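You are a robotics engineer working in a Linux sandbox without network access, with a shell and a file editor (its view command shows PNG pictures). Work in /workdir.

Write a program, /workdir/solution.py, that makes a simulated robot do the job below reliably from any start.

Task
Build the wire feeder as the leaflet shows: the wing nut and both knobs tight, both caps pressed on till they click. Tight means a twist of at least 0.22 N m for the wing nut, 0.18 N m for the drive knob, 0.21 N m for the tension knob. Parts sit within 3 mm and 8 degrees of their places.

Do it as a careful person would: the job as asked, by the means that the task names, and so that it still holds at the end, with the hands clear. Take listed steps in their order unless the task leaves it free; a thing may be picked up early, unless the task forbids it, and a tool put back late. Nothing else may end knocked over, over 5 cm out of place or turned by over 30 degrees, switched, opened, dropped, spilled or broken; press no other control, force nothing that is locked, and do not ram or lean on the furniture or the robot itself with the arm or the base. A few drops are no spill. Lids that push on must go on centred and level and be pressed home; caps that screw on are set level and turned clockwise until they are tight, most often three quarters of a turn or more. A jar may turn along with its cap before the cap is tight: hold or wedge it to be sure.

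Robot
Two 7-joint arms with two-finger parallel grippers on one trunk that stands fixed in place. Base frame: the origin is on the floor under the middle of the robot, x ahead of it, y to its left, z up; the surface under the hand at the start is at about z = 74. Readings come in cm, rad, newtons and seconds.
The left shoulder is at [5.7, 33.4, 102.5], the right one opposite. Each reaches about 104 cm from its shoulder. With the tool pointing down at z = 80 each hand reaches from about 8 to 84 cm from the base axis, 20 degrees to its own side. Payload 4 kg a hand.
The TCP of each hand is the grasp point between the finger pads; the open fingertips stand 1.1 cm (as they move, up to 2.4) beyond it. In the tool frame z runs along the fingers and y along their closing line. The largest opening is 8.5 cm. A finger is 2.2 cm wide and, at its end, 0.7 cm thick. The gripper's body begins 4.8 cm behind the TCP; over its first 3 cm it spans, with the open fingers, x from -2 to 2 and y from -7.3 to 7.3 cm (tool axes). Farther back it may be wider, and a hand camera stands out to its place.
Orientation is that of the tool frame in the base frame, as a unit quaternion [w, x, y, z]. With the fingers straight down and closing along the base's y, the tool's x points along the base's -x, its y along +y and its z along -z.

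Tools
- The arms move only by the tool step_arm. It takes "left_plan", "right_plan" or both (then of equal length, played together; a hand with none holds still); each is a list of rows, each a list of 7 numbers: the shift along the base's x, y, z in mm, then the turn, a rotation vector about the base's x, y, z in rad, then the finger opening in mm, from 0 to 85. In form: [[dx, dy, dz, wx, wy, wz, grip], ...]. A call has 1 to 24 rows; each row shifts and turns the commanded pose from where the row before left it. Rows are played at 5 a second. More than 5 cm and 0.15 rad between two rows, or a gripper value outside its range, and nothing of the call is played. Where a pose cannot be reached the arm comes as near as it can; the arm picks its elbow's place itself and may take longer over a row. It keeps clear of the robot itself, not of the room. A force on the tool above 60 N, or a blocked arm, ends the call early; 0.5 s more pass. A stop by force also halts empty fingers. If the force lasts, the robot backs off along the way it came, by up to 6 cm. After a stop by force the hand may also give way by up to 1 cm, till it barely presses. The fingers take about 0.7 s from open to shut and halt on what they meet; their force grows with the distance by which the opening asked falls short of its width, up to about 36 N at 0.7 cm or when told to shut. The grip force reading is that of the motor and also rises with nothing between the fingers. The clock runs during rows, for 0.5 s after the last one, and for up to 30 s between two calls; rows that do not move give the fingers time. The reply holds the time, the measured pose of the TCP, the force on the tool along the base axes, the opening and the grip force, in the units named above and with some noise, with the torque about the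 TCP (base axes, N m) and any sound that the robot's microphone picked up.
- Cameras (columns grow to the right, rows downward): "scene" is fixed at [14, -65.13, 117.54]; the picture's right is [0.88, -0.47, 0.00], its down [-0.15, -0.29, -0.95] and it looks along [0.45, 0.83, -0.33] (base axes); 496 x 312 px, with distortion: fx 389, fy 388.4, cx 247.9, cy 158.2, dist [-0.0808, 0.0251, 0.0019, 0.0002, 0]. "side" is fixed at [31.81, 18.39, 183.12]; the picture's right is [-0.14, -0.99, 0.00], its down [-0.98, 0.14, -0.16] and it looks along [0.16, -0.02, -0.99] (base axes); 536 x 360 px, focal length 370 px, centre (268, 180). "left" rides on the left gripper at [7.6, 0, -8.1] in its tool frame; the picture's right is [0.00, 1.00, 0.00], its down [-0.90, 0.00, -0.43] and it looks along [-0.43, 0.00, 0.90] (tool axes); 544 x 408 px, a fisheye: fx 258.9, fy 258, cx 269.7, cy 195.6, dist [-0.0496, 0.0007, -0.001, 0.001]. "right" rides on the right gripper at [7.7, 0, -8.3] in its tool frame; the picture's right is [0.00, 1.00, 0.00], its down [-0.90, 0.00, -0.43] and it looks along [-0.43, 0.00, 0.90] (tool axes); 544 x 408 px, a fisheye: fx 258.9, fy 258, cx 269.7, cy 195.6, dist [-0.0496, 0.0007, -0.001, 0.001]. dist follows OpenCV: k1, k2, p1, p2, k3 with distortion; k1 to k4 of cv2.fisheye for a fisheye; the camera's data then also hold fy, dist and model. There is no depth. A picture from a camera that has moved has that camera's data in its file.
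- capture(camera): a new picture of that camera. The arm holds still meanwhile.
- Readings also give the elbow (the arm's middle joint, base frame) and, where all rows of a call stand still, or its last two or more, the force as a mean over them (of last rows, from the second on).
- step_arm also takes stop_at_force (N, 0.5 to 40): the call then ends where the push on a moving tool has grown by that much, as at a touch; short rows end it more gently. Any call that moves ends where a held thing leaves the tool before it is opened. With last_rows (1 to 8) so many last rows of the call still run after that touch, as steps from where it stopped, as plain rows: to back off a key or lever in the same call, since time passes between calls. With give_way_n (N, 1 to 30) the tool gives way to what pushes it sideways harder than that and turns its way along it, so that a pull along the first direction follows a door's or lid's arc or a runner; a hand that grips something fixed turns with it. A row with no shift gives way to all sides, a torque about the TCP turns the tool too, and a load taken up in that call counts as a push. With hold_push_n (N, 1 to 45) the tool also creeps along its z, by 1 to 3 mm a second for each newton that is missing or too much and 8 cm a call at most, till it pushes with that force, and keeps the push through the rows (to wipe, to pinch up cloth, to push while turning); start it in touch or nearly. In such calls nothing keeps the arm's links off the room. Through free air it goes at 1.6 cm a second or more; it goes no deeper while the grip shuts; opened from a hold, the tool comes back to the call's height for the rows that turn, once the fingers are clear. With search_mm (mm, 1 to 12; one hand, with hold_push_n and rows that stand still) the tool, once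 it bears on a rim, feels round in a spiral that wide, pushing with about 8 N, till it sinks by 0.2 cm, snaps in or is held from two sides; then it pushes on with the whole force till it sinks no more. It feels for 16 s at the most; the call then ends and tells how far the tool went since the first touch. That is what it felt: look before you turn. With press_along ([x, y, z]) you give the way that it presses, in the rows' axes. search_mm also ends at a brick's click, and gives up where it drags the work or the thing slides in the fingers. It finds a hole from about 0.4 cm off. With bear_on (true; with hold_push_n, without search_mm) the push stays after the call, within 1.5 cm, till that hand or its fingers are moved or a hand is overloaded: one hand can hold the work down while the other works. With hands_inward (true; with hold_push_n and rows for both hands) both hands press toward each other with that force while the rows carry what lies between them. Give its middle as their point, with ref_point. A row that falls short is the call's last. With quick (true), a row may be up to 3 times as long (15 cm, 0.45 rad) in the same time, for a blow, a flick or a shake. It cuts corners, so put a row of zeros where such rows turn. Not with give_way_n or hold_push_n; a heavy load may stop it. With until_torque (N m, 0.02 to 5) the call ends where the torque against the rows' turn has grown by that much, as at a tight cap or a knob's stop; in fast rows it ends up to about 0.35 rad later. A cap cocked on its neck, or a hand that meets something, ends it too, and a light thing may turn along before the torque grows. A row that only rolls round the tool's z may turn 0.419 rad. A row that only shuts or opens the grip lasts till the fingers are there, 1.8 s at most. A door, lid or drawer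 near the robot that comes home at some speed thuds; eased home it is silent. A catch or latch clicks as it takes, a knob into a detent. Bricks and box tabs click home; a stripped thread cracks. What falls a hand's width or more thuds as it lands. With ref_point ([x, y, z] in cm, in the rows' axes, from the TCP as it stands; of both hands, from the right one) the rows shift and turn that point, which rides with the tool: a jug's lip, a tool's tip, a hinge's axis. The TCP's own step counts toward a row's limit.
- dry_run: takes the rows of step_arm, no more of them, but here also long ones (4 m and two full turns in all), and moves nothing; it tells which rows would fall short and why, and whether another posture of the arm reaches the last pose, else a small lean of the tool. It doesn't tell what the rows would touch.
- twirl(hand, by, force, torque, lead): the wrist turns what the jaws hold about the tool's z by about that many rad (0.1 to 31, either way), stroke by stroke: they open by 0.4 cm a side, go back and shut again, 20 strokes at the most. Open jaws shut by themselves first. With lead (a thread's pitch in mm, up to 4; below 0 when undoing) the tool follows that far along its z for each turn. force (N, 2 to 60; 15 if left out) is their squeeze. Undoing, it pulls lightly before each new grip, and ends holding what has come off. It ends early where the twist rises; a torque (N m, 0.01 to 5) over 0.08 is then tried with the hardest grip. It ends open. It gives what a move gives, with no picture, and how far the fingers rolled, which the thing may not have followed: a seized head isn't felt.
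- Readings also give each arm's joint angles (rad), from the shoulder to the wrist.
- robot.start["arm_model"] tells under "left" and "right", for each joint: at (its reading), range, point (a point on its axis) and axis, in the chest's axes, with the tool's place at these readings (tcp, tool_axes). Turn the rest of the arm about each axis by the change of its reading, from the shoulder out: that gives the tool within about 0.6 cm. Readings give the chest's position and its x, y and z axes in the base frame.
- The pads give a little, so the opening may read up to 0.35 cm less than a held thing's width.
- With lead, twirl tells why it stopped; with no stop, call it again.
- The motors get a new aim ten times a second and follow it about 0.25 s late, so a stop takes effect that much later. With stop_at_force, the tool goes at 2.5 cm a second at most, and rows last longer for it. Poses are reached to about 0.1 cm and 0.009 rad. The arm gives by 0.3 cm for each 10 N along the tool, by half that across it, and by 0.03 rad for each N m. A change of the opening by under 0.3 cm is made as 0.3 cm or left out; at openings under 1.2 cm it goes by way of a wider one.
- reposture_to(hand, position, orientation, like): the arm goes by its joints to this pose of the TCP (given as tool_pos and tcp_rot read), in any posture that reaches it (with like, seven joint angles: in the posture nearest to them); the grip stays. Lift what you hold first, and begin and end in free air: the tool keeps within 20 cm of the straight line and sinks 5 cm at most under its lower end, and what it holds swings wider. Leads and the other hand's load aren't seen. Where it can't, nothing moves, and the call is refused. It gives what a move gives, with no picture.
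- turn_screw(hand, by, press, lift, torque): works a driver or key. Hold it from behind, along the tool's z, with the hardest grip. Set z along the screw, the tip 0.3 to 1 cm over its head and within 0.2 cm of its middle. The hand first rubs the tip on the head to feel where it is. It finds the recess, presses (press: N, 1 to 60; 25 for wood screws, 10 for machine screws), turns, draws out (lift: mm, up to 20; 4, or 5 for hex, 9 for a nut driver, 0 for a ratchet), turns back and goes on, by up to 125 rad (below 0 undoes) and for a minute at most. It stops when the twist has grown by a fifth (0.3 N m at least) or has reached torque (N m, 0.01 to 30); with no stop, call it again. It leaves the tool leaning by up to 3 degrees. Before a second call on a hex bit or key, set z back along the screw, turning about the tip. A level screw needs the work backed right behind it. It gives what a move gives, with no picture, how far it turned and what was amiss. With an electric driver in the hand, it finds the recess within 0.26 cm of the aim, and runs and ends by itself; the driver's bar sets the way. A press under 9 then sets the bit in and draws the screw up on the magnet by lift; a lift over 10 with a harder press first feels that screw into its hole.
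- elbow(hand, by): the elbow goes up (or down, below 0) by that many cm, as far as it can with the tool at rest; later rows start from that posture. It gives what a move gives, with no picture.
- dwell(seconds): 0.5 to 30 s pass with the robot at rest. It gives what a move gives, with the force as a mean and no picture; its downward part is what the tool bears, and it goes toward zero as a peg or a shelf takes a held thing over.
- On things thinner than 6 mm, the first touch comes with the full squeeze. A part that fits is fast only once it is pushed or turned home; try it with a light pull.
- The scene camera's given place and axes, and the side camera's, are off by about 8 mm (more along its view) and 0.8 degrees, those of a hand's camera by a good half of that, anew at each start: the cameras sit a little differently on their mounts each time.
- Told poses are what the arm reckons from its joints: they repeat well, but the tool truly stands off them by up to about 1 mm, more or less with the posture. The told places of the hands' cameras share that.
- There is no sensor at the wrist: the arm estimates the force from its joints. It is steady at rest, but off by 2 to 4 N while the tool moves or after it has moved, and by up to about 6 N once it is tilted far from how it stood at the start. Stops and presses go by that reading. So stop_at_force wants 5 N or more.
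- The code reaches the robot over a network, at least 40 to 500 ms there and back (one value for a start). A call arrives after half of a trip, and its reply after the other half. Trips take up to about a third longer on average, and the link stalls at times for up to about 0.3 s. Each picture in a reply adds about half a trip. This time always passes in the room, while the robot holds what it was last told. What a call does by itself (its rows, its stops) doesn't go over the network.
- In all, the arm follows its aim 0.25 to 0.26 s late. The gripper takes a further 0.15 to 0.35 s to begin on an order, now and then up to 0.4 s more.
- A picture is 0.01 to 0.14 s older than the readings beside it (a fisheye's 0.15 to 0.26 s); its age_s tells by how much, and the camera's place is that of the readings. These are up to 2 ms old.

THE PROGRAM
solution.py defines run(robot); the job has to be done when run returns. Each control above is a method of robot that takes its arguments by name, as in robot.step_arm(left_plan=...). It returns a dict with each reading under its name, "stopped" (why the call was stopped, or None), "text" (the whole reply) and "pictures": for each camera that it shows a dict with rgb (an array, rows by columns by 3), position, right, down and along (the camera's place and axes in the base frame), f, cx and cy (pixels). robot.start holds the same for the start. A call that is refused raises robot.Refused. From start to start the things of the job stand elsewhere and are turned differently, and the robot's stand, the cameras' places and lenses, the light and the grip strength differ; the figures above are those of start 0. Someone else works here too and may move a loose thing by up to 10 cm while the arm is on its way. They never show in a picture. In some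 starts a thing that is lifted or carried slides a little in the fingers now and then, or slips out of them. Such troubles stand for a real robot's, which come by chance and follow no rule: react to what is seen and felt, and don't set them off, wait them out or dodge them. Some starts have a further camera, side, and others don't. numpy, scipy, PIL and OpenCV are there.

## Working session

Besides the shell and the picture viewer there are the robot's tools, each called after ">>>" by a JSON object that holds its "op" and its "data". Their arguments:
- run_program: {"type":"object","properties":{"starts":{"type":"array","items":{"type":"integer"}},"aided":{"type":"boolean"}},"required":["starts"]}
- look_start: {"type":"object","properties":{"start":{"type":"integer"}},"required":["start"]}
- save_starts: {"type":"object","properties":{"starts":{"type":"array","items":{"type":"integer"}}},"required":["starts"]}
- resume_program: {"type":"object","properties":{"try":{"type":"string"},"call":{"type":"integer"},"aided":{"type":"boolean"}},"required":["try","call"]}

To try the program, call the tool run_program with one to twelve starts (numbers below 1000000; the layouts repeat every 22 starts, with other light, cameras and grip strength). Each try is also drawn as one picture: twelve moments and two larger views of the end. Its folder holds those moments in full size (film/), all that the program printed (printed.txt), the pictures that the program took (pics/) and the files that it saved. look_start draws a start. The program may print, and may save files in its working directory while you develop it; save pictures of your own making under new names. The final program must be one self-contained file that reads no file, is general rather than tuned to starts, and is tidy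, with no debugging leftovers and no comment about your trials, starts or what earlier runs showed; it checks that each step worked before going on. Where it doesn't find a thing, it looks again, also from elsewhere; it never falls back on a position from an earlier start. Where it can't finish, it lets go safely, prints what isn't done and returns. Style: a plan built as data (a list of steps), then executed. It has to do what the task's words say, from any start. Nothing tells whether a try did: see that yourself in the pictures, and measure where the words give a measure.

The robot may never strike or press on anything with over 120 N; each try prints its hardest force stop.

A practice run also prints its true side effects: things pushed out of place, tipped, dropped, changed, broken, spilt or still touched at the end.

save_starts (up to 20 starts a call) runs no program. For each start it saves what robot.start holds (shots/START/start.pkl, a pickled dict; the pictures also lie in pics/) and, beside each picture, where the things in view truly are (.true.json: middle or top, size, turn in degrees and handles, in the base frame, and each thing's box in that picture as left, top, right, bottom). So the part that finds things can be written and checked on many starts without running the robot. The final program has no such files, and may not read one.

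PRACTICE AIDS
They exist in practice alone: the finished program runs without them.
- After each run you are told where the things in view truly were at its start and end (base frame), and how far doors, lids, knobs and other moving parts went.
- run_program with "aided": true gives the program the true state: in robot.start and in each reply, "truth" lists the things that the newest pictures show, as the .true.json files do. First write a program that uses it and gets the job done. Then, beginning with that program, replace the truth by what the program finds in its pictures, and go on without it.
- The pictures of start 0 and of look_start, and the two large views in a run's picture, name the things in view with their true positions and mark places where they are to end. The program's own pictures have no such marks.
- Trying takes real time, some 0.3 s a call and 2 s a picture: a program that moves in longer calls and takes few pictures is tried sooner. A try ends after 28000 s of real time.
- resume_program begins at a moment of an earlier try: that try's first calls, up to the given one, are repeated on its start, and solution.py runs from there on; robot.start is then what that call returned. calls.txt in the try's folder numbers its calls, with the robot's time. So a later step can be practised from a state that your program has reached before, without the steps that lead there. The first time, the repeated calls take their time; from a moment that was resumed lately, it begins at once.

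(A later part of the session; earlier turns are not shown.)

```bash
cd /workdir; cat src/c_vision.py src/d_bench.py
```

```text
# ---------------------------------------------------------------- vision

WOOD_TINT = np.array([0.18, -0.31])     # the table is the colour reference in every picture
FINGER_ROW = 225                        # the gripper fills the picture below this row
SLIDE, LIFT, SPIN, LEAN = (0, 1), (2,), (5,), (3, 4)     # freedoms of a fit


def nudge(change):
    return shift(*change[:3]) @ turn(*change[3:])


def nudged(pose, change, pivot):
    """The pose, moved by a shift and a turn (base axes) about the pivot."""
    return shift(*pivot) @ nudge(change) @ shift(*-pivot) @ pose


class View:
    """A picture of a hand's fisheye camera, with the tool's pose and opening at that moment."""

    def __init__(self, picture, tool, opening, mount):
        self.rgb, self.tool, self.opening = np.asarray(picture['rgb']), tool, opening
        self.focal, self.centre = np.array([picture['f'], picture['fy']]), np.array([picture['cx'], picture['cy']])
        self.dist = np.array(picture['dist'], float)
        axes = np.transpose([picture[key] for key in ('right', 'down', 'along')])
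        self.told = shift(*picture['position'])
        self.told[:3, :3] = Rotation.from_matrix(axes).as_matrix()
        self.mounted(mount)

    def mounted(self, mount):
        """Corrects the told place of the camera by how it sits on its mount."""
        self.camera = self.told @ nudge(mount)
        self.eye = self.camera[:3, 3]
        return self

    def project(self, points):
        local = (np.asarray(points) - self.eye) @ self.camera[:3, :3]
        radius = length(local[..., :2]) + 1e-12
        angle = np.arctan2(radius, local[..., 2])
        bent = angle * np.polyval([*self.dist[::-1], 1], angle ** 2)
        return local[..., :2] * (bent / radius)[..., None] * self.focal + self.centre

    def back_project(self, pixel, z):
        flat = cv2.fisheye.undistortPoints(((pixel - self.centre) / self.focal)[None, None], np.eye(3), self.dist)
        ray = self.camera[:3, :3] @ [*flat[0, 0], 1]
        return self.eye + ray * (z - self.eye[2]) / min(ray[2], -0.01)

    def scale(self, point):
        """Pixels to a centimetre."""
        return self.focal[0] / length(point - self.eye)

    def in_frame(self, pixels, last_row=400):
        row = pixels[..., 1]
        return (length(pixels - self.centre) < 0.98 * self.focal[0]) & (row > 3) & (row < last_row)

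    @staticmethod
    def sample(image, pixels):
        pixels = pixels.astype(np.float32)
        return cv2.remap(image, pixels[..., 0], pixels[..., 1], cv2.INTER_LINEAR)

    @cached_property
    def tones(self):
        """For each pixel: its tint, and its brightness over the table's, as logarithms."""
        smooth = cv2.GaussianBlur(self.rgb.astype(np.float32), (0, 0), 0.8)
        red, green, blue = np.log(smooth + 6).transpose(2, 0, 1)
        tones = np.dstack([red - green, blue - green, green])
        wood = (length(tones[..., :2] - WOOD_TINT) < 0.2) & (green > 3.8) & (smooth[..., 0] < 245)
        if wood.sum() > 500:
            tones -= np.median(tones[wood], axis=0) - (*WOOD_TINT, 0)
        glaring = (smooth[..., 0] > 245) & (smooth[..., 2] < 238) & (tones[..., 1] < -0.08)
        tones[glaring, 0] = tones[glaring, 0].clip(WOOD_TINT[0])
        glaring &= smooth[..., 1] > 245
        tones[glaring, 1] = tones[glaring, 1].clip(None, WOOD_TINT[1])
        return tones

    @cached_property
    def things(self):
        """1 where the picture shows something other than bare table."""
        differs = length((self.tones[..., :2] - WOOD_TINT) / (0.09, 0.14)) > 1
        return cv2.morphologyEx(differs.astype(np.uint8), cv2.MORPH_OPEN, np.ones((2, 2)))

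    @cached_property
    def slopes(self):
        smooth = cv2.GaussianBlur(np.log(self.rgb.astype(np.float32) + 30), (0, 0), 0.7)
        mixed = np.dstack([smooth.mean(2), 1.5 * (smooth[..., 0] - smooth[..., 1]), 1.5 * (smooth[..., 2] - smooth[..., 1])])
        return [cv2.Sobel(mixed, cv2.CV_32F, *order, scale=1 / 8) for order in ((1, 0), (0, 1))]

    @cached_property
    def light(self):
        return (self.rgb.astype(np.float32) / 255) ** 2.2

    def pixels_and_normals(self, pose, point, along):
        pixel = self.project(carried(pose, point))
        return pixel, unit(self.project(carried(pose, point + 0.01 * along)) - pixel)[:, ::-1] * (1, -1)

    def edges_of(self, shape, pose, others=()):
        """The shape's edge points that show, with their pixels, their normals in the picture and their loop marks."""
        point, along, looped = shape.outline(carried(inverse(pose), self.eye))
        pixel, normal = self.pixels_and_normals(pose, point, along)
        point, shown = carried(pose, point), self.in_frame(pixel)
        for other, place in [(finger_shape(round(self.opening, 1)), self.tool), (PALM, self.tool), *others]:
            back = inverse(place)
            shown &= ~other.hides(carried(back, point), carried(back, self.eye), 0.1)
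        return point[shown], pixel[shown], normal[shown], looped[shown]

    def edge_strength(self, pixel, normal, offsets=np.zeros((1, 2))):
        """How clearly, from 0 to 1, each of these edge points shows in the picture at each offset."""
        dx, dy = (self.sample(slope, pixel + offsets[:, None]) for slope in self.slopes)
        nx, ny = normal[:, :1], normal[:, 1:]
        across = (length(dx * nx + dy * ny) - length(dy * nx - dx * ny)).clip(0)
        return across / (across + 0.035)

    def nearest_edges(self, pixel, normal, reach):
        """Where the picture's edges cross these normals, and which ones were found."""
        steps = np.arange(-reach - 1.5, reach + 1.51, 0.25)
        line = pixel[:, None] + normal[:, None] * steps[:, None]
        tangent = normal[:, None, ::-1] * (1, -1)
        profile = sum(self.sample(self.light, line + side * tangent) for side in (-0.7, 0, 0.7)) / 3
        slope = length(gaussian_filter1d(profile, 2.5, axis=1, order=1)) * 4
        left, middle, right = slope[:, 5:-7], slope[:, 6:-6], slope[:, 7:-5]
        peaks = (middle >= left) & (middle > right)
        best = (peaks * middle / (1 + (steps[6:-6] / reach) ** 2)).argmax(1)
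        left, middle, right, found = (a[np.arange(len(pixel)), best] for a in (left, middle, right, peaks))
        offset = steps[6:-6][best] + 0.125 * ((left - right) / (left - 2 * middle + right - 1e-9)).clip(-1, 1)
        return pixel + normal * offset[:, None], found & (middle > 0.03 * profile.mean((1, 2)) + 0.002)

    def fit(self, shape, pose, freedoms, others=(), reaches=(3, 2, 1.5, 1.5), stiffness=0.3):
        """Moves the shape by these freedoms till its edges lie on the picture's."""
        basis = np.eye(6)[list(freedoms)] * (1, 1, 1, 20, 20, 20)
        start, total = pose, np.zeros(len(basis))
        pivot = carried(pose, shape.middle)
        for reach in reaches:
            point, pixel, normal, _ = self.edges_of(shape, pose, others)
            if len(point) < 8:
                break
            target, found = self.nearest_edges(pixel, normal, reach)
            error = ((target - pixel) * normal).sum(1)
            moved = [self.project(carried(nudged(np.eye(4), 0.01 * row, pivot), point)) for row in basis]
            rates = np.transpose([((m - pixel) * normal).sum(1) / 0.01 for m in moved])
            step = np.zeros(len(basis))
            for _ in range(6):
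                weight = found / (1 + ((error - rates @ step) / (0.3 * reach)) ** 2)
                step = np.linalg.solve(rates.T * weight @ rates + stiffness * np.eye(len(basis)),
                                       rates.T * weight @ error - stiffness * total)
            total += step
            pose = nudged(start, total @ basis, pivot)
        return pose

    def silhouette(self, shape, pose):
        mask = np.zeros(self.rgb.shape[:2], np.uint8)
        for skin in shape.skins:
            hull = cv2.convexHull((self.project(carried(pose, skin)) * 16).astype(np.int32))
            cv2.fillConvexPoly(mask, hull, 1, shift=4)
        return mask

    def likeness(self, part, pose, others=()):
        """From 0 to 1: how well the part's edges and colour agree with the picture."""
        _, pixel, normal, looped = self.edges_of(part.shape, pose, others)
        inside = self.silhouette(part.shape, pose)
        for other, place in [(finger_shape(round(self.opening, 1)), self.tool), *others]:
            inside &= 1 - self.silhouette(other, place)
        inside = cv2.erode(inside, np.ones((3, 3))) > 0
        if len(pixel) < 8 or inside.sum() < 8:
            return 0.0
        strength = self.edge_strength(pixel, normal)[0]
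        clarity = np.sqrt(strength.mean() * strength[looped if looped.sum() > 8 else slice(None)].mean())
        return clarity * tint_match(part, self.tones[inside][:, :2].mean(0))

    def stands_out(self, part, pose):
        """From 0 to 1: how well the part fills a patch of something that has bare table round it."""
        inside = self.silhouette(part.shape, pose)
        if not inside.any():
            return 0.0
        gap = cv2.distanceTransform(1 - inside, cv2.DIST_L2, 3)
        around = (gap > 1.5) & (gap < 2.5 + 0.4 * self.scale(pose[:3, 3]))
        return self.things[inside > 0].mean() * (1 - self.things[around].mean())

    def search(self, shape, poses, radius, others=(), keep=3):
        """Slides the shape over the picture from each pose; gives the likeliest poses."""
        results = []
        for pose in poses:
            _, pixel, normal, _ = self.edges_of(shape, pose, others)
            if len(pixel) < 8:
                continue
            middle = carried(pose, shape.middle)
            reach = radius * self.scale(middle)
            steps = np.linspace(-reach, reach, 2 * min(10, int(reach / 1.2) + 1) + 1)
            offsets = np.dstack(np.meshgrid(steps, steps)).reshape(-1, 2)
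            every = len(pixel) // 60 + 1
            strength = self.edge_strength(pixel[::every], normal[::every], offsets).mean(1)
            moved = self.back_project(self.project(middle) + offsets[strength.argmax()], middle[2])
            results.append((strength.max(), shift(*moved - middle) @ pose))
        return [pose for _, pose in sorted(results, key=lambda result: -result[0])[:keep]]

    def score(self, part, pose):
        return self.likeness(part, pose) * self.stands_out(part, pose)

    def best_fit(self, part, poses, radius):
        """The best score and pose for a loose part within the radius of one of these poses."""
        spins = part.period or poses[0][2, 2] < 0.99
        fits = [self.fit(part.shape, pose, SLIDE + SPIN if spins else SLIDE)
                for pose in self.search(part.shape, poses, radius)]
        return best_of((self.score(part, pose), pose) for pose in fits)

    def match(self, part, spot, attitudes, radius=1.0):
        """The best score and pose for the part lying on the table near the spot, turned any way."""
        results = []
        for attitude in attitudes:
            period = part.period if abs(attitude[2, 2]) > 0.99 else 360
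            poses = [turn(z=yaw) @ attitude for yaw in np.arange(0, period or 1, min(15, 80 / part.shape.size[0]))]
            poses = [shift(*spot[:2] - carried(pose, part.shape.middle)[:2], TABLE) @ pose for pose in poses]
            results.append(self.best_fit(part, poses, radius))
        return best_of(results)

    def covered_by(self, bodies):
        """1 where these bodies or the fingers are, or nearly."""
        masks = [self.silhouette(*body) for body in [(finger_shape(round(self.opening, 1)), self.tool), *bodies]]
        return cv2.dilate(np.max(masks, axis=0), np.ones((7, 7)))

    def patches(self, known):
        """1 where something other than table and the known bodies shows, with small holes filled."""
        closed = cv2.morphologyEx(self.things, cv2.MORPH_CLOSE, np.ones((3, 3)))
        _, labels, stats, _ = cv2.connectedComponentsWithStats(1 - closed, connectivity=4)
        return (closed | (stats[labels, cv2.CC_STAT_AREA] < 120)) & (1 - self.covered_by(known))

    def sighting(self, pixel, inside):
        spot = self.back_project(np.array(pixel, float), TABLE + 1)
        return spot, inside.sum() / self.scale(spot) ** 2, self.tones[inside & (self.things > 0)][:, :2].mean(0)

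    def blobs(self, known):
        """Place, area and tint of each patch that has bare table all round it."""
        count, labels, stats, middles = cv2.connectedComponentsWithStats(self.patches(known))
        for label in range(1, count):
            if 30 < stats[label, cv2.CC_STAT_AREA] < 20000 and self.things[labels == label].any():
                if self.in_frame(np.argwhere(labels == label)[:, ::-1], 300).all():
                    yield self.sighting(middles[label], labels == label)

    def bulges(self, known):
        """Place, area and tint of each bulge of a patch: that is how a part shows that touches something else."""
        depth = cv2.GaussianBlur(cv2.distanceTransform(self.patches(known), cv2.DIST_L2, 5), (0, 0), 1)
        for pixel in np.argwhere((depth == cv2.dilate(depth, np.ones((9, 9)))) & (depth > 3))[:, ::-1]:
            inside = cv2.circle(np.zeros_like(self.things), pixel.tolist(), int(depth[pixel[1], pixel[0]] + 1), 1, -1) > 0
            if self.in_frame(pixel, 300) and self.things[inside].any():
                yield self.sighting(pixel, inside)


def best_of(results):
    return max(results, key=lambda result: result[0], default=(0.0, None))


def tint_match(part, tint):
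    """From 0 to 1: whether this tint may be the part's, which glare can pale."""
    own = np.array(part.tint)
    strength = np.clip(tint @ own / (own @ own + 1e-6), 0.55, 1.25)
    return float(np.exp(-(length(tint - strength * own) / (0.2 + 0.1 * length(own))) ** 4))


def resting(part, pitch=0.0, roll=0.0):
    """The part, tipped over by these angles and set on a surface at height 0."""
    pose = turn(y=pitch) @ turn(x=roll)
    return shift(z=-carried(pose, part.shape.corners)[:, 2].min()) @ pose


def calibrate(views, feeder):
    """Finds how the camera sits on its mount, and the feeder's pose, from the top plate and the finger pads."""
    values = np.zeros(10)
    spread = np.array([0.3, 0.3, 0.4, 0.3, 0.3, 0.3, 1, 1, 0.02, 2])

    def placed(values):
        return feeder @ shift(*values[6:9]) @ turn(z=values[9])

    def errors(values):
        pose = placed(values)
        misses = np.concatenate([
            ((view.mounted(values[:6]).project(carried(pose if on_plate else view.tool, point)) - target) * normal).sum(1)
            for view, on_plate, point, target, normal in matches]) / (0.3 * reach)
        return np.r_[np.sign(misses) * np.sqrt(np.log1p(misses ** 2)), values / spread]

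    for stage, reach in enumerate((14, 8, 4, 3, 2, 1.5)):
        matches, pose = [], placed(values)
        for view in views:
            view.mounted(values[:6])
            point, pixel, normal, _ = view.edges_of(TOP_PLATE, pose, [(PINS, pose)])
            seen = [(True, carried(inverse(pose), point), pixel, normal, reach)]
            if stage > 2:
                point, along = pad_edges(view.opening)
                seen.append((False, point, *view.pixels_and_normals(view.tool, point, along), 1.5 * reach))
            for on_plate, point, pixel, normal, within in seen:
                if len(point):
                    target, found = view.nearest_edges(pixel, normal, within)
                    matches.append((view, on_plate, point[found], target[found], normal[found]))
        values = least_squares(errors, values, x_scale=spread, ftol=1e-4).x
    return values[:6], placed(values), np.median(np.abs(errors(values)))


# ---------------------------------------------------------------- the bench

CELL = 0.3            # of the map of the table
SURE = 0.3            # the least score at which a part counts as seen


def attitudes(part):
    """The ways in which the part is looked for."""
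    return [resting(part), resting(part, -90)] if part is WING_NUT else [resting(part)]


def middle_of(part, pose):
    return carried(pose, part.shape.middle)


class Bench:
    """What is known of the table: the feeder, the loose and the fitted parts, and where it is bare."""

    def __init__(self):
        x, y = np.meshgrid(np.arange(12, 110, CELL), np.arange(-70, 70, CELL), indexing='ij')
        self.cells = np.dstack([x, y, np.full_like(x, TABLE)])
        self.bare = np.zeros(x.shape, bool)
        self.gap = np.zeros(x.shape, np.float32)     # distance to what is neither bare nor known; below 0 within it
        self.feeder = None
        self.loose, self.fitted = {}, {}

    def cell_of(self, points):
        return (points[..., 1::-1] - self.cells[0, 0, 1::-1]) / CELL

    def assembly(self, feeder):
        """Shapes and poses of the pins and the fitted parts, with the feeder at this pose."""
        return [(PINS, feeder)] + [(part.shape, feeder @ seat) for part, seat in self.fitted.items()]

    def bodies(self, without=()):
        """Shapes and poses of the feeder and of the loose parts but those named."""
        loose = [(part.shape, pose) for part, pose in self.loose.items() if part not in without]
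        return [] if self.feeder is None else [(HOUSING, self.feeder), *self.assembly(self.feeder), *loose]

    def find_feeder(self, views):
        """The rough pose of the top plate, which may be off by half a turn; None if it does not show."""
        votes = np.zeros(self.bare.shape)
        for view in views:
            pixel = view.project(self.cells + (0, 0, PLATE))
            tones = view.sample(view.tones, pixel)
            pale = (length(tones[..., :2]) < 0.17) & (tones[..., 2] > -0.25)
            votes += view.in_frame(pixel, FINGER_ROW) * np.where(pale, 1, -1)
        plate = cv2.morphologyEx((votes > 0).astype(np.uint8), cv2.MORPH_OPEN, np.ones((7, 7)))
        found = []
        for contour in cv2.findContours(plate, cv2.RETR_EXTERNAL, cv2.CHAIN_APPROX_SIMPLE)[0]:
            corners = cv2.boxPoints(cv2.minAreaRect(contour))[:, ::-1] * CELL + self.cells[0, 0, :2]
            short, long = sorted(np.diff(corners[:3], axis=0), key=length)
            pose = shift(*corners.mean(0), TABLE + PLATE) @ turn(z=np.degrees(np.arctan2(long[1], long[0])))
            found.append((4 - length([length(long), length(short)] - TOP_PLATE.size[:2]), pose))
        margin, pose = best_of(found)
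        return pose if margin > 0 else None

    def map(self, views, centre=None, radius=16):
        """Notes where these views show bare table and where something unknown."""
        area = np.ones_like(self.bare) if centre is None else length(self.cells[..., :2] - centre[:2]) < radius
        cells = self.cells[area]
        seen, bare = np.zeros((2, len(cells)), bool)
        for view in views:
            known = view.covered_by(self.bodies())
            pixel = view.project(cells)
            valid = view.in_frame(pixel, FINGER_ROW)
            column, row = pixel[valid].round().astype(int).T
            seen[valid] |= known[row, column] == 0
            bare[valid] |= view.things[row, column] == 0
        self.bare[area] = bare | (self.bare[area] & ~seen)
        covered = np.zeros(self.bare.shape, np.uint8)
        for shape, pose in self.bodies():
            for solid in shape.solids:
                cv2.fillConvexPoly(covered, cv2.convexHull(self.cell_of(carried(pose, solid)).round().astype(np.int32)), 1)
        self.bare |= cv2.dilate(covered, np.ones((5, 5))) > 0
        other = cv2.morphologyEx((~self.bare).astype(np.uint8), cv2.MORPH_OPEN, np.ones((3, 3)))
        self.gap = (cv2.distanceTransform(1 - other, cv2.DIST_L2, 5) - cv2.distanceTransform(other, cv2.DIST_L2, 5)) * CELL

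    def sight(self, views):
        """Finds the loose parts anew in these views."""
        self.loose = {}
        for patches in (View.blobs, View.bulges):
            parts = [part for part in PARTS if part not in self.fitted and part not in self.loose]
            if parts:
                self.loose |= self.tell_apart(parts, [(view, *blob) for view in views for blob in patches(view, self.bodies())])

    def tell_apart(self, parts, blobs):
        """Gives the poses of those of the parts that are among the blobs."""
        patches = []
        for blob in sorted(blobs, key=lambda blob: -blob[0].scale(blob[1])):
            near = [patch for patch in patches if length(patch[0][1] - blob[1]) < 1.2 + 0.3 * np.sqrt(patch[0][2])]
            if near:
                near[0].append(blob)
            else:
                patches.append([blob])
        scores, poses = np.zeros((len(parts), len(patches))), {}
        for i, part in enumerate(parts):
            for j, patch in enumerate(patches):
                alike = [(view, spot) for view, spot, area, tint in patch
                         if 0.2 < area / part.shape.size[:2].prod() < 2 and tint_match(part, tint) > 0.15]
                if alike:
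                    scores[i, j], poses[i, j] = self.agreed(part, alike[:3])
        scores[scores < 0.8 * SURE] = 0
        return {parts[i]: poses[i, j] for i, j in zip(*linear_sum_assignment(-scores)) if scores[i, j]}

    @staticmethod
    def agreed(part, sightings):
        """Score and pose of the part from the first view, checked in the others."""
        view, spot = sightings[0]
        score, pose = view.match(part, spot, attitudes(part), 0.8 + 0.15 * part.shape.size[0])
        if score < 0.5 * SURE or len(sightings) == 1:
            return 0.8 * score, pose
        checks = []
        for view, _ in sightings[1:]:
            again = view.fit(part.shape, pose, SLIDE, reaches=(4, 2, 1.5))
            checks.append(view.score(part, again) / (1 + (length(again[:3, 3] - pose[:3, 3]) / 0.5) ** 2))
        return (score + np.mean(checks)) / 2, pose

    def columns(self, without):
        """Each known solid as an upright column: its middle, radius, side planes and top."""
        for shape, pose in self.bodies(without):
            for solid in shape.solids:
                points = carried(pose, solid)
                middle = points[:, :2].mean(0)
                yield middle, length(points[:, :2] - middle).max(), ConvexHull(points[:, :2]).equations, points[:, 2].max()


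class Room:
    """A snapshot of the bench that tells how near points come to the things on it."""

    def __init__(self, bench, without=()):
        self.bench, self.columns = bench, list(bench.columns(without))

    def neighbours(self, points, within):
        """For each thing: the points' level distances from it and their heights over it."""
        cell = self.bench.cell_of(points).round().astype(int).clip(0, np.array(self.bench.gap.shape[::-1]) - 1)
        gap = self.bench.gap[cell[:, 1], cell[:, 0]]
        yield gap, points[:, 2] - TABLE - np.clip(3.5 - 2.2 * gap, 3.5, 15)      # the wider, the taller it may be
        low, high = points[:, :2].min(0) - within, points[:, :2].max(0) + within
        for middle, radius, sides, top in self.columns:
            if (middle + radius > low).all() and (middle - radius < high).all():
                near = points[length(points[:, :2] - middle) < radius + within]
                yield (near[:, :2] @ sides[:, :2].T + sides[:, 2]).max(1), near[:, 2] - top

    def clearance(self, points, enough):
        """The least level distance to anything that is as high as the points."""
        if points[:, 2].min() < TABLE:
            return -1.0
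        return min(distance[height < 0.1].min(initial=enough) for distance, height in self.neighbours(points, enough))

    def lift(self, points, margin):
        """How far the points have to rise to pass over everything with this margin."""
        lowest = min(height[distance < margin].min(initial=np.inf) for distance, height in self.neighbours(points, margin))
        return margin - min(lowest, points[:, 2].min() - TABLE)
```

```bash
cd /workdir; cat src/e_hand.py src/f_plan.py
```

```text
# ---------------------------------------------------------------- the hands
#
# A stance is the TCP's x, y and z, the tool's yaw, and its pitch: the lean of the fingers toward that yaw.

WRIST, REACH = 31.0, 73.0     # from the TCP back to the wrist, and from the shoulder out to the wrist
TURNING_RANGE = 60.0          # the hand changes its yaw no farther than this from the shoulder
CRUISE = 7.5                  # the least height over the table at which anything travels
MARGIN = 2.5                  # kept from all things on the way


def tool_pose(stance):
    return shift(*stance[:3]) @ turn(z=stance[3]) @ turn(y=180 - stance[4])


def stance_of(pose, near):
    """The stance for this pose of the tool, with the yaw that is nearest to the given one."""
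    yaw = near + wrapped(heading(pose) - near)
    forward = pose[0, 2] * np.cos(np.radians(yaw)) + pose[1, 2] * np.sin(np.radians(yaw))
    return np.array([*pose[:3, 3], yaw, np.degrees(np.arctan2(forward, -pose[2, 2]))])


def raised(stance, height):
    return stance + (0, 0, height, 0, 0)


def between(stances, step, angle):
    """The way through these stances in steps no longer than this, without the first stance."""
    way = []
    for start, end in zip(stances, stances[1:]):
        count = int(max(length((end - start)[:3]) / step, length((end - start)[3:]) / angle)) + 1
        way += list(np.linspace(start, end, count + 1)[1:])
    return way


class Hand:
    """One arm with its gripper and camera."""

    def __init__(self, robot, side):
        self.robot, self.side, self.sign = robot, side, 1 if side == 'left' else -1
        self.shoulder = np.array([6, 33.4 * self.sign, 102.5])
        self.mount = np.zeros(6)
        self.load = None            # the part in the fingers, and its pose in the tool frame
        self.clicked = False
        self.note(robot.start)
        self.opening = min(self.width, 8.5)

    def note(self, reply):
        """Takes in the readings of a reply; gives the reason why the call was stopped, if it was."""
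        w, x, y, z = reply[f'{self.side}_tcp_rot']
        self.pose = shift(*reply[f'{self.side}_tool_pos'])
        self.pose[:3, :3] = Rotation.from_quat([x, y, z, w]).as_matrix()
        self.stance = stance_of(self.pose, self.sign * 62 * (2.6 - reply[f'{self.side}_joint angles'][6]))
        self.width = reply[f'{self.side}_width']
        self.clicked |= 'heard: ' in reply['text'] and any(word in reply['text'] for word in ('snap', 'click'))
        return reply['stopped']

    def look(self):
        picture = self.robot.capture(camera=self.side)['pictures'][self.side]
        return View(picture, self.pose, self.width, self.mount)

    def stance_for(self, pose):
        return stance_of(pose, 140 * self.sign)

    def effort(self, stance, reserve=0.0):
        """How awkward the stance is; infinite if it is out of reach."""
        yaw, pitch = np.radians(stance[3:])
        wrist = stance[:3] - WRIST * np.array([np.sin(pitch) * np.cos(yaw), np.sin(pitch) * np.sin(yaw), -np.cos(pitch)])
        stretch = length(wrist - self.shoulder) / (REACH - reserve)
        wound = abs(stance[3] * self.sign - 140) / (145 - 5 * reserve)
        if max(stretch, wound) > 1 or not -60 < stance[4] < 40.1:
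            return np.inf
        return stretch ** 6 + wound ** 4 + abs(stance[4]) / 20

    def rows(self, way):
        poses = [self.pose, *map(tool_pose, way)]
        return [[*map(float, 10 * (end - start)[:3, 3]),
                 *map(float, Rotation.from_matrix(end[:3, :3] @ start[:3, :3].T).as_rotvec()), 10.0 * self.opening]
                for start, end in zip(poses, poses[1:])]

    def play(self, rows, **options):
        for first in range(0, len(rows), 24):
            stopped = self.note(self.robot.step_arm(**{f'{self.side}_plan': rows[first:first + 24]}, **options))
            if self.load and (self.width < 0.5 or 'left the tool' in (stopped or '')):
                raise Trouble(f'the {self.load[0].name} slipped out of the fingers')
            if stopped:
                return stopped

    def move(self, *stances, step=3.5):
        """Goes through these stances in free air."""
        stopped = self.play(self.rows(between([self.stance, *stances], step, 7.5)))
        miss = self.stance - stances[-1]
        if stopped or length(miss[:3]) > 0.7 or length(miss[3:]) > 3:
            raise Trouble(f'the {self.side} hand did not get to its place')

    def settle(self, stance):
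        """Goes to the stance as closely as the arm can."""
        for _ in range(3):
            self.move(stance, step=1.5)
            if length((self.stance - stance)[:3]) < 0.05 and abs(self.stance[3] - stance[3]) < 0.2:
                break

    def lower(self, stance, force, step=0.4):
        """Goes to the stance, but no farther than to a touch; gives the height that is left."""
        self.play(self.rows(between([self.stance, stance], step, 3)), stop_at_force=force)
        return self.stance[2] - stance[2]

    def push(self, force, rows=4, **options):
        down = {'press_along': [0, 0, -1]} if abs(self.stance[4]) > 3 else {}
        self.play([[0.0] * 6 + [10.0 * self.opening]] * rows, hold_push_n=force, **down, **options)

    def grip(self, opening):
        self.opening = float(np.clip(opening, 0, 8.5))
        self.play([[0.0] * 6 + [10.0 * self.opening]])

    def roll(self, angle, step, sink=0.0, **options):
        """Turns about the vertical, in rows of this step; tells whether that was stopped."""
        count = int(abs(angle) / step) + 1
        return bool(self.play([[0, 0, -10 * sink / count, 0, 0, np.radians(angle) / count, 10.0 * self.opening]] * count, **options))

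    def pulled_in(self, stance):
        out = stance[:2] - self.shoulder[:2]
        return np.array([*self.shoulder[:2] + out * min(1, TURNING_RANGE / length(out)), stance[2], stance[3], 0])

    def route(self, start, goal):
        """The stances to pass, but for their heights."""
        if length((goal - start)[:2]) < 6 and length((goal - start)[3:]) < 25:
            return [start, goal]
        return [start, self.pulled_in(start), self.pulled_in(goal), goal]

    def can_visit(self, *stances):
        """Whether the arm can go to these stances, one after the other."""
        way = [self.stance]
        for goal in stances:
            start = way[-1]
            way += [np.array([*s[:2], max(s[2], TABLE + 16), *s[3:]]) for s in self.route(start, goal)[1:-1]] + [goal]
        text = self.robot.dry_run(**{f'{self.side}_plan': self.rows(between(way, 100, 100))[:24]})['text']
        return 'fall short' not in text

    def travel(self, goal, room):
        """Goes to the goal over all that is in the way."""
        way = np.array([self.stance, *between(self.route(self.stance, goal), 2, 7)])
        points = hand_points(round(max(self.opening, self.width), 1))
        if self.load:
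            points = np.vstack([points, carried(self.load[1], self.load[0].shape.corners)])
        safe = []
        for stance in way:
            placed = carried(tool_pose(stance), points)
            safe.append(stance[2] + max(room.lift(placed, MARGIN), TABLE + CRUISE - placed[:, 2].min()))
        safe = maximum_filter1d(safe, 5)
        arch = np.minimum(np.maximum.accumulate(safe), np.maximum.accumulate(safe[::-1])[::-1])
        way[:, 2] = np.maximum(arch, np.linspace(way[0, 2], goal[2], len(way)))
        if way[0, 2] > self.stance[2] + 0.5:
            self.move(way[0], step=2)
        self.move(*way[1:], step=4)
        if way[-1, 2] > goal[2] + 0.1:
            self.move(goal, step=2)


# ---------------------------------------------------------------- the plan

@dataclass(frozen=True)
class Step:
    """One part to be fitted. Heights are those of its underside over the top plate."""
    part: Part
    at: tuple             # its place on the top plate
    seat: float           # where it ends
    rim: float            # where it meets the top of its pin
    loose: float = 0.0    # how far over its seat it comes to rest before it is tightened or pressed
    lead: float = 0.0     # of its thread, if it has one
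    torque: float = 0.0
    clicks: bool = False
    twists: tuple = ()    # turns to try if it will not go on

    @property
    def pose(self):
        return shift(*self.at, self.seat)


SQUARE_HOLE = (5, -5, 10, -10, 15, -15, 20, -20, 26, -26, 32, -32, 38, -38, 44)
PLAN = [
    Step(DISC, SPINDLE, seat=0.0, rim=11.2),
    Step(SPOOL, SPINDLE, seat=1.0, rim=11.2),
    Step(WASHER, SPINDLE, seat=6.8, rim=11.2),
    Step(SPRING, SPINDLE, seat=7.8, rim=11.2),
    Step(WING_NUT, SPINDLE, seat=9.77, rim=11.2, loose=0.78, lead=0.125, torque=0.5),
    Step(INLET, INLET_PEG, seat=0.0, rim=0.85, twists=(3, -3)),
    Step(OUTLET, OUTLET_PEG, seat=0.0, rim=0.85, twists=(3, -3)),
    Step(SPACER, SHAFT, seat=0.0, rim=3.3),
    Step(ROLL, SHAFT, seat=1.0, rim=3.3, twists=SQUARE_HOLE),
    Step(DRIVE_KNOB, SHAFT, seat=2.2, rim=3.3, loose=0.65, lead=0.1, torque=0.35),
    Step(ARM, STUD, seat=0.0, rim=2.4, twists=(0.7, -0.7, 1.4, -1.4)),
    Step(ROLLER, ROLLER_PIN, seat=1.0, rim=3.0),
    Step(PIVOT_CAP, PIVOT_PIN, seat=1.0, rim=1.9, loose=0.1, clicks=True),
    Step(ROLLER_CAP, ROLLER_PIN, seat=2.2, rim=3.0, loose=0.1, clicks=True),
    Step(TENSION_KNOB, STUD, seat=1.0, rim=2.4, loose=0.75, lead=0.125, torque=0.35),
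]

# Stances from which the left hand looks over the table; the right one's are mirrored. A round is
# taken only if the ones before it have not shown all the parts.
SURVEYS = [
    [(47, 36, 98, 10, 0), (47, 12, 98, 0, 0), (63, 12, 98, 10, 0), (63, 36, 98, 10, 0),
     (69, 36, 97, 180, -12), (69, 12, 97, 180, -12)],
    [(66, 44, 96, 90, 0), (66, 20, 96, 90, 0), (44, 44, 96, 90, 0), (44, 20, 96, 90, 0), (50, 0, 96, 90, 0),
     (50, 8, 96, 270, 0), (62, 32, 96, 270, 0), (42, 32, 96, 270, 0)],
]
PARK = (36, 42, 102, 40, 0)


# ---------------------------------------------------------------- choosing grips

OPEN, RELEASE = 1.4, 0.7      # how much wider than a part the fingers open, to take it and to let it go
HOVER = 7.0                   # height over a grip from which the part is looked at
TIGHT, ROOMY = 0.3, 1.0       # the least clearance of the hand, and one that is ample
LYING_NUT = [Hold(3.6, 0.15, ALONG_Y, (-1.4, 0))]


@dataclass(eq=False)
class Grip:
    pose: np.ndarray      # of the tool, in the part's frame
    width: float


@dataclass(eq=False)
class Move:
    """A hand takes a part by a grip and sets it at a target: its seat or a place on the table."""
    hand: Hand
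    grip: Grip
    target: np.ndarray
    cost: float


def upright(pose):
    return pose[2, 2] > 0.9


def grips_on(holds, pitches, attitude=np.eye(4)):
    """The pads' lower corners are at the hold's height, with as much of the pads over the hold as may be."""
    grips = []
    for pitch in pitches:
        corner = np.copysign(1.1, pitch)
        lean = shift(x=-corner * (1 - abs(pitch) / 45)) @ turn(y=180 - pitch) @ shift(x=-corner)
        grips += [Grip(inverse(attitude) @ shift(*hold.at, hold.tip) @ turn(z=yaw) @ lean @ shift(z=-fingertip(hold.width)),
                       hold.width) for hold in holds for yaw in hold.yaws]
    return grips


def righting_grip(part):
    """A leaning grip on the lying part that lets the hand stand it up."""
    width = part.holds[0].width
    lean = shift(-1.43, 0, 0.85) @ turn(y=150) @ shift(-0.2, 0, 0.35 - fingertip(width))
    return Grip(inverse(resting(part, -90)) @ lean, width)


class Planner:
    """Finds the next move that brings a step's part toward its seat."""

    def __init__(self, hands, bench, step, rng, whim):
        self.hands, self.bench, self.step, self.part = hands, bench, step, step.part
        self.room = Room(bench, without=[step.part])
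        self.rng, self.whim = rng, whim      # after a failure, chance has a say in the choice
        self.clearances = {}

    def cost(self, hand, pose, width, extra, reserve=0.0):
        """Of going down to this pose of the tool, with the fingers that much wider than the part."""
        stance = hand.stance_for(pose)
        effort = max(hand.effort(stance, reserve), hand.effort(raised(stance, HOVER + 2), reserve))
        if effort == np.inf:
            return effort
        key = (*pose[:3].round(2).ravel() + 0.0, width, extra)
        if key not in self.clearances:
            points = np.vstack([hand_points(width), hand_points(round(width + extra, 1))])
            self.clearances[key] = self.room.clearance(carried(pose, points), ROOMY)
        return effort + 8 * (ROOMY - self.clearances[key]) if self.clearances[key] >= TIGHT else np.inf

    def picks(self, pose, grips, reserve=0.0):
        """The hands and grips that can take the part at this pose, with their costs."""
        picks = [(self.cost(hand, pose @ grip.pose, grip.width, OPEN + reserve / 2, reserve), hand, grip)
                 for grip in grips for hand in self.hands]
        return [pick for pick in picks if pick[0] < np.inf]

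    def moves(self, picks, targets):
        moves = [Move(hand, grip, target, cost + self.cost(hand, target @ grip.pose, grip.width, RELEASE))
                 for cost, hand, grip in picks for target in targets]
        return sorted((move for move in moves if move.cost < np.inf), key=lambda move: move.cost + self.whim * self.rng.random())

    def fittings(self, pose, reserve=0.0):
        """The moves from this pose straight to the seat."""
        seat = self.bench.feeder @ self.step.pose @ shift(z=self.step.loose)
        targets = [seat @ turn(z=yaw) for yaw in range(0, 360, self.part.period or 15)]
        grips = grips_on(self.part.holds[:1], (28, -28) if self.part is DISC else (0,))
        moves = self.moves(self.picks(pose, grips, reserve), targets)
        high = self.step.rim - self.step.seat + MARGIN + 1
        return [m for m in moves if m.hand.effort(raised(m.hand.stance_for(m.target @ m.grip.pose), high)) < np.inf]

    def leads_on(self, pose):
        """Whether the part could be taken from this pose for its next move, with some reserve."""
        if upright(pose):
            return bool(self.fittings(pose, reserve=2))
        return bool(self.picks(pose, [righting_grip(self.part)], reserve=6))

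    def free_places(self, attitude, near):
        """Poses for the part on bare table, for each spot a list of them; the nearest spots come first."""
        spots = np.mgrid[32:74:2.5, -42:45:2.5].reshape(2, -1).T
        spots = spots[np.argsort(length(spots - near[:2]) + 10 * self.whim * self.rng.random(len(spots)))]
        centred = shift(*-middle_of(self.part, attitude)[:2], TABLE + 0.01) @ attitude
        points = np.vstack(self.part.shape.skins)[::3]
        for spot in spots:
            if self.room.clearance(np.array([[*spot, TABLE]]), 4) > 3:
                poses = [shift(*spot) @ turn(z=yaw) @ centred for yaw in range(0, 360, 15)]
                yield [pose for pose in poses if self.room.clearance(carried(pose, points), 3) > 2.5]

    def stagings(self, pose, grips, attitude):
        """Moves to a place on the table from which the part can go on."""
        picks = sorted(self.picks(pose, grips), key=lambda pick: pick[0])[:24]
        for places in self.free_places(attitude, pose[:3, 3]) if picks else ():
            verdicts = {}
            for move in self.moves(picks, places):
                key = id(move.target) if self.part.period in (180, 360) else 0
                if key not in verdicts:
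                    verdicts[key] = self.leads_on(move.target)
                if verdicts[key]:
                    yield move
                    break

    def next_move(self):
        """The best move that the arm can make, and whether it ends at the seat."""
        pose, part = self.bench.loose[self.part], self.part
        pitches = (0, 10, -10, 20, -20, 30, -30, 40, -40)
        if upright(pose):
            ways = [(self.fittings(pose), True), (self.stagings(pose, grips_on(part.holds, pitches), np.eye(4)), False)]
        else:
            lying = resting(part, -90)
            ways = [(self.stagings(pose, [righting_grip(part)], resting(part, -5)), False),
                    (self.stagings(pose, grips_on(LYING_NUT, pitches, lying), lying), False)]
        for moves, final in ways:
            for move in islice(moves, 12):
                if move.hand.can_visit(*(move.hand.stance_for(at @ move.grip.pose) for at in (pose, move.target))):
                    return move, final
        raise Trouble(f'no way to take the {part.name} was found')
```

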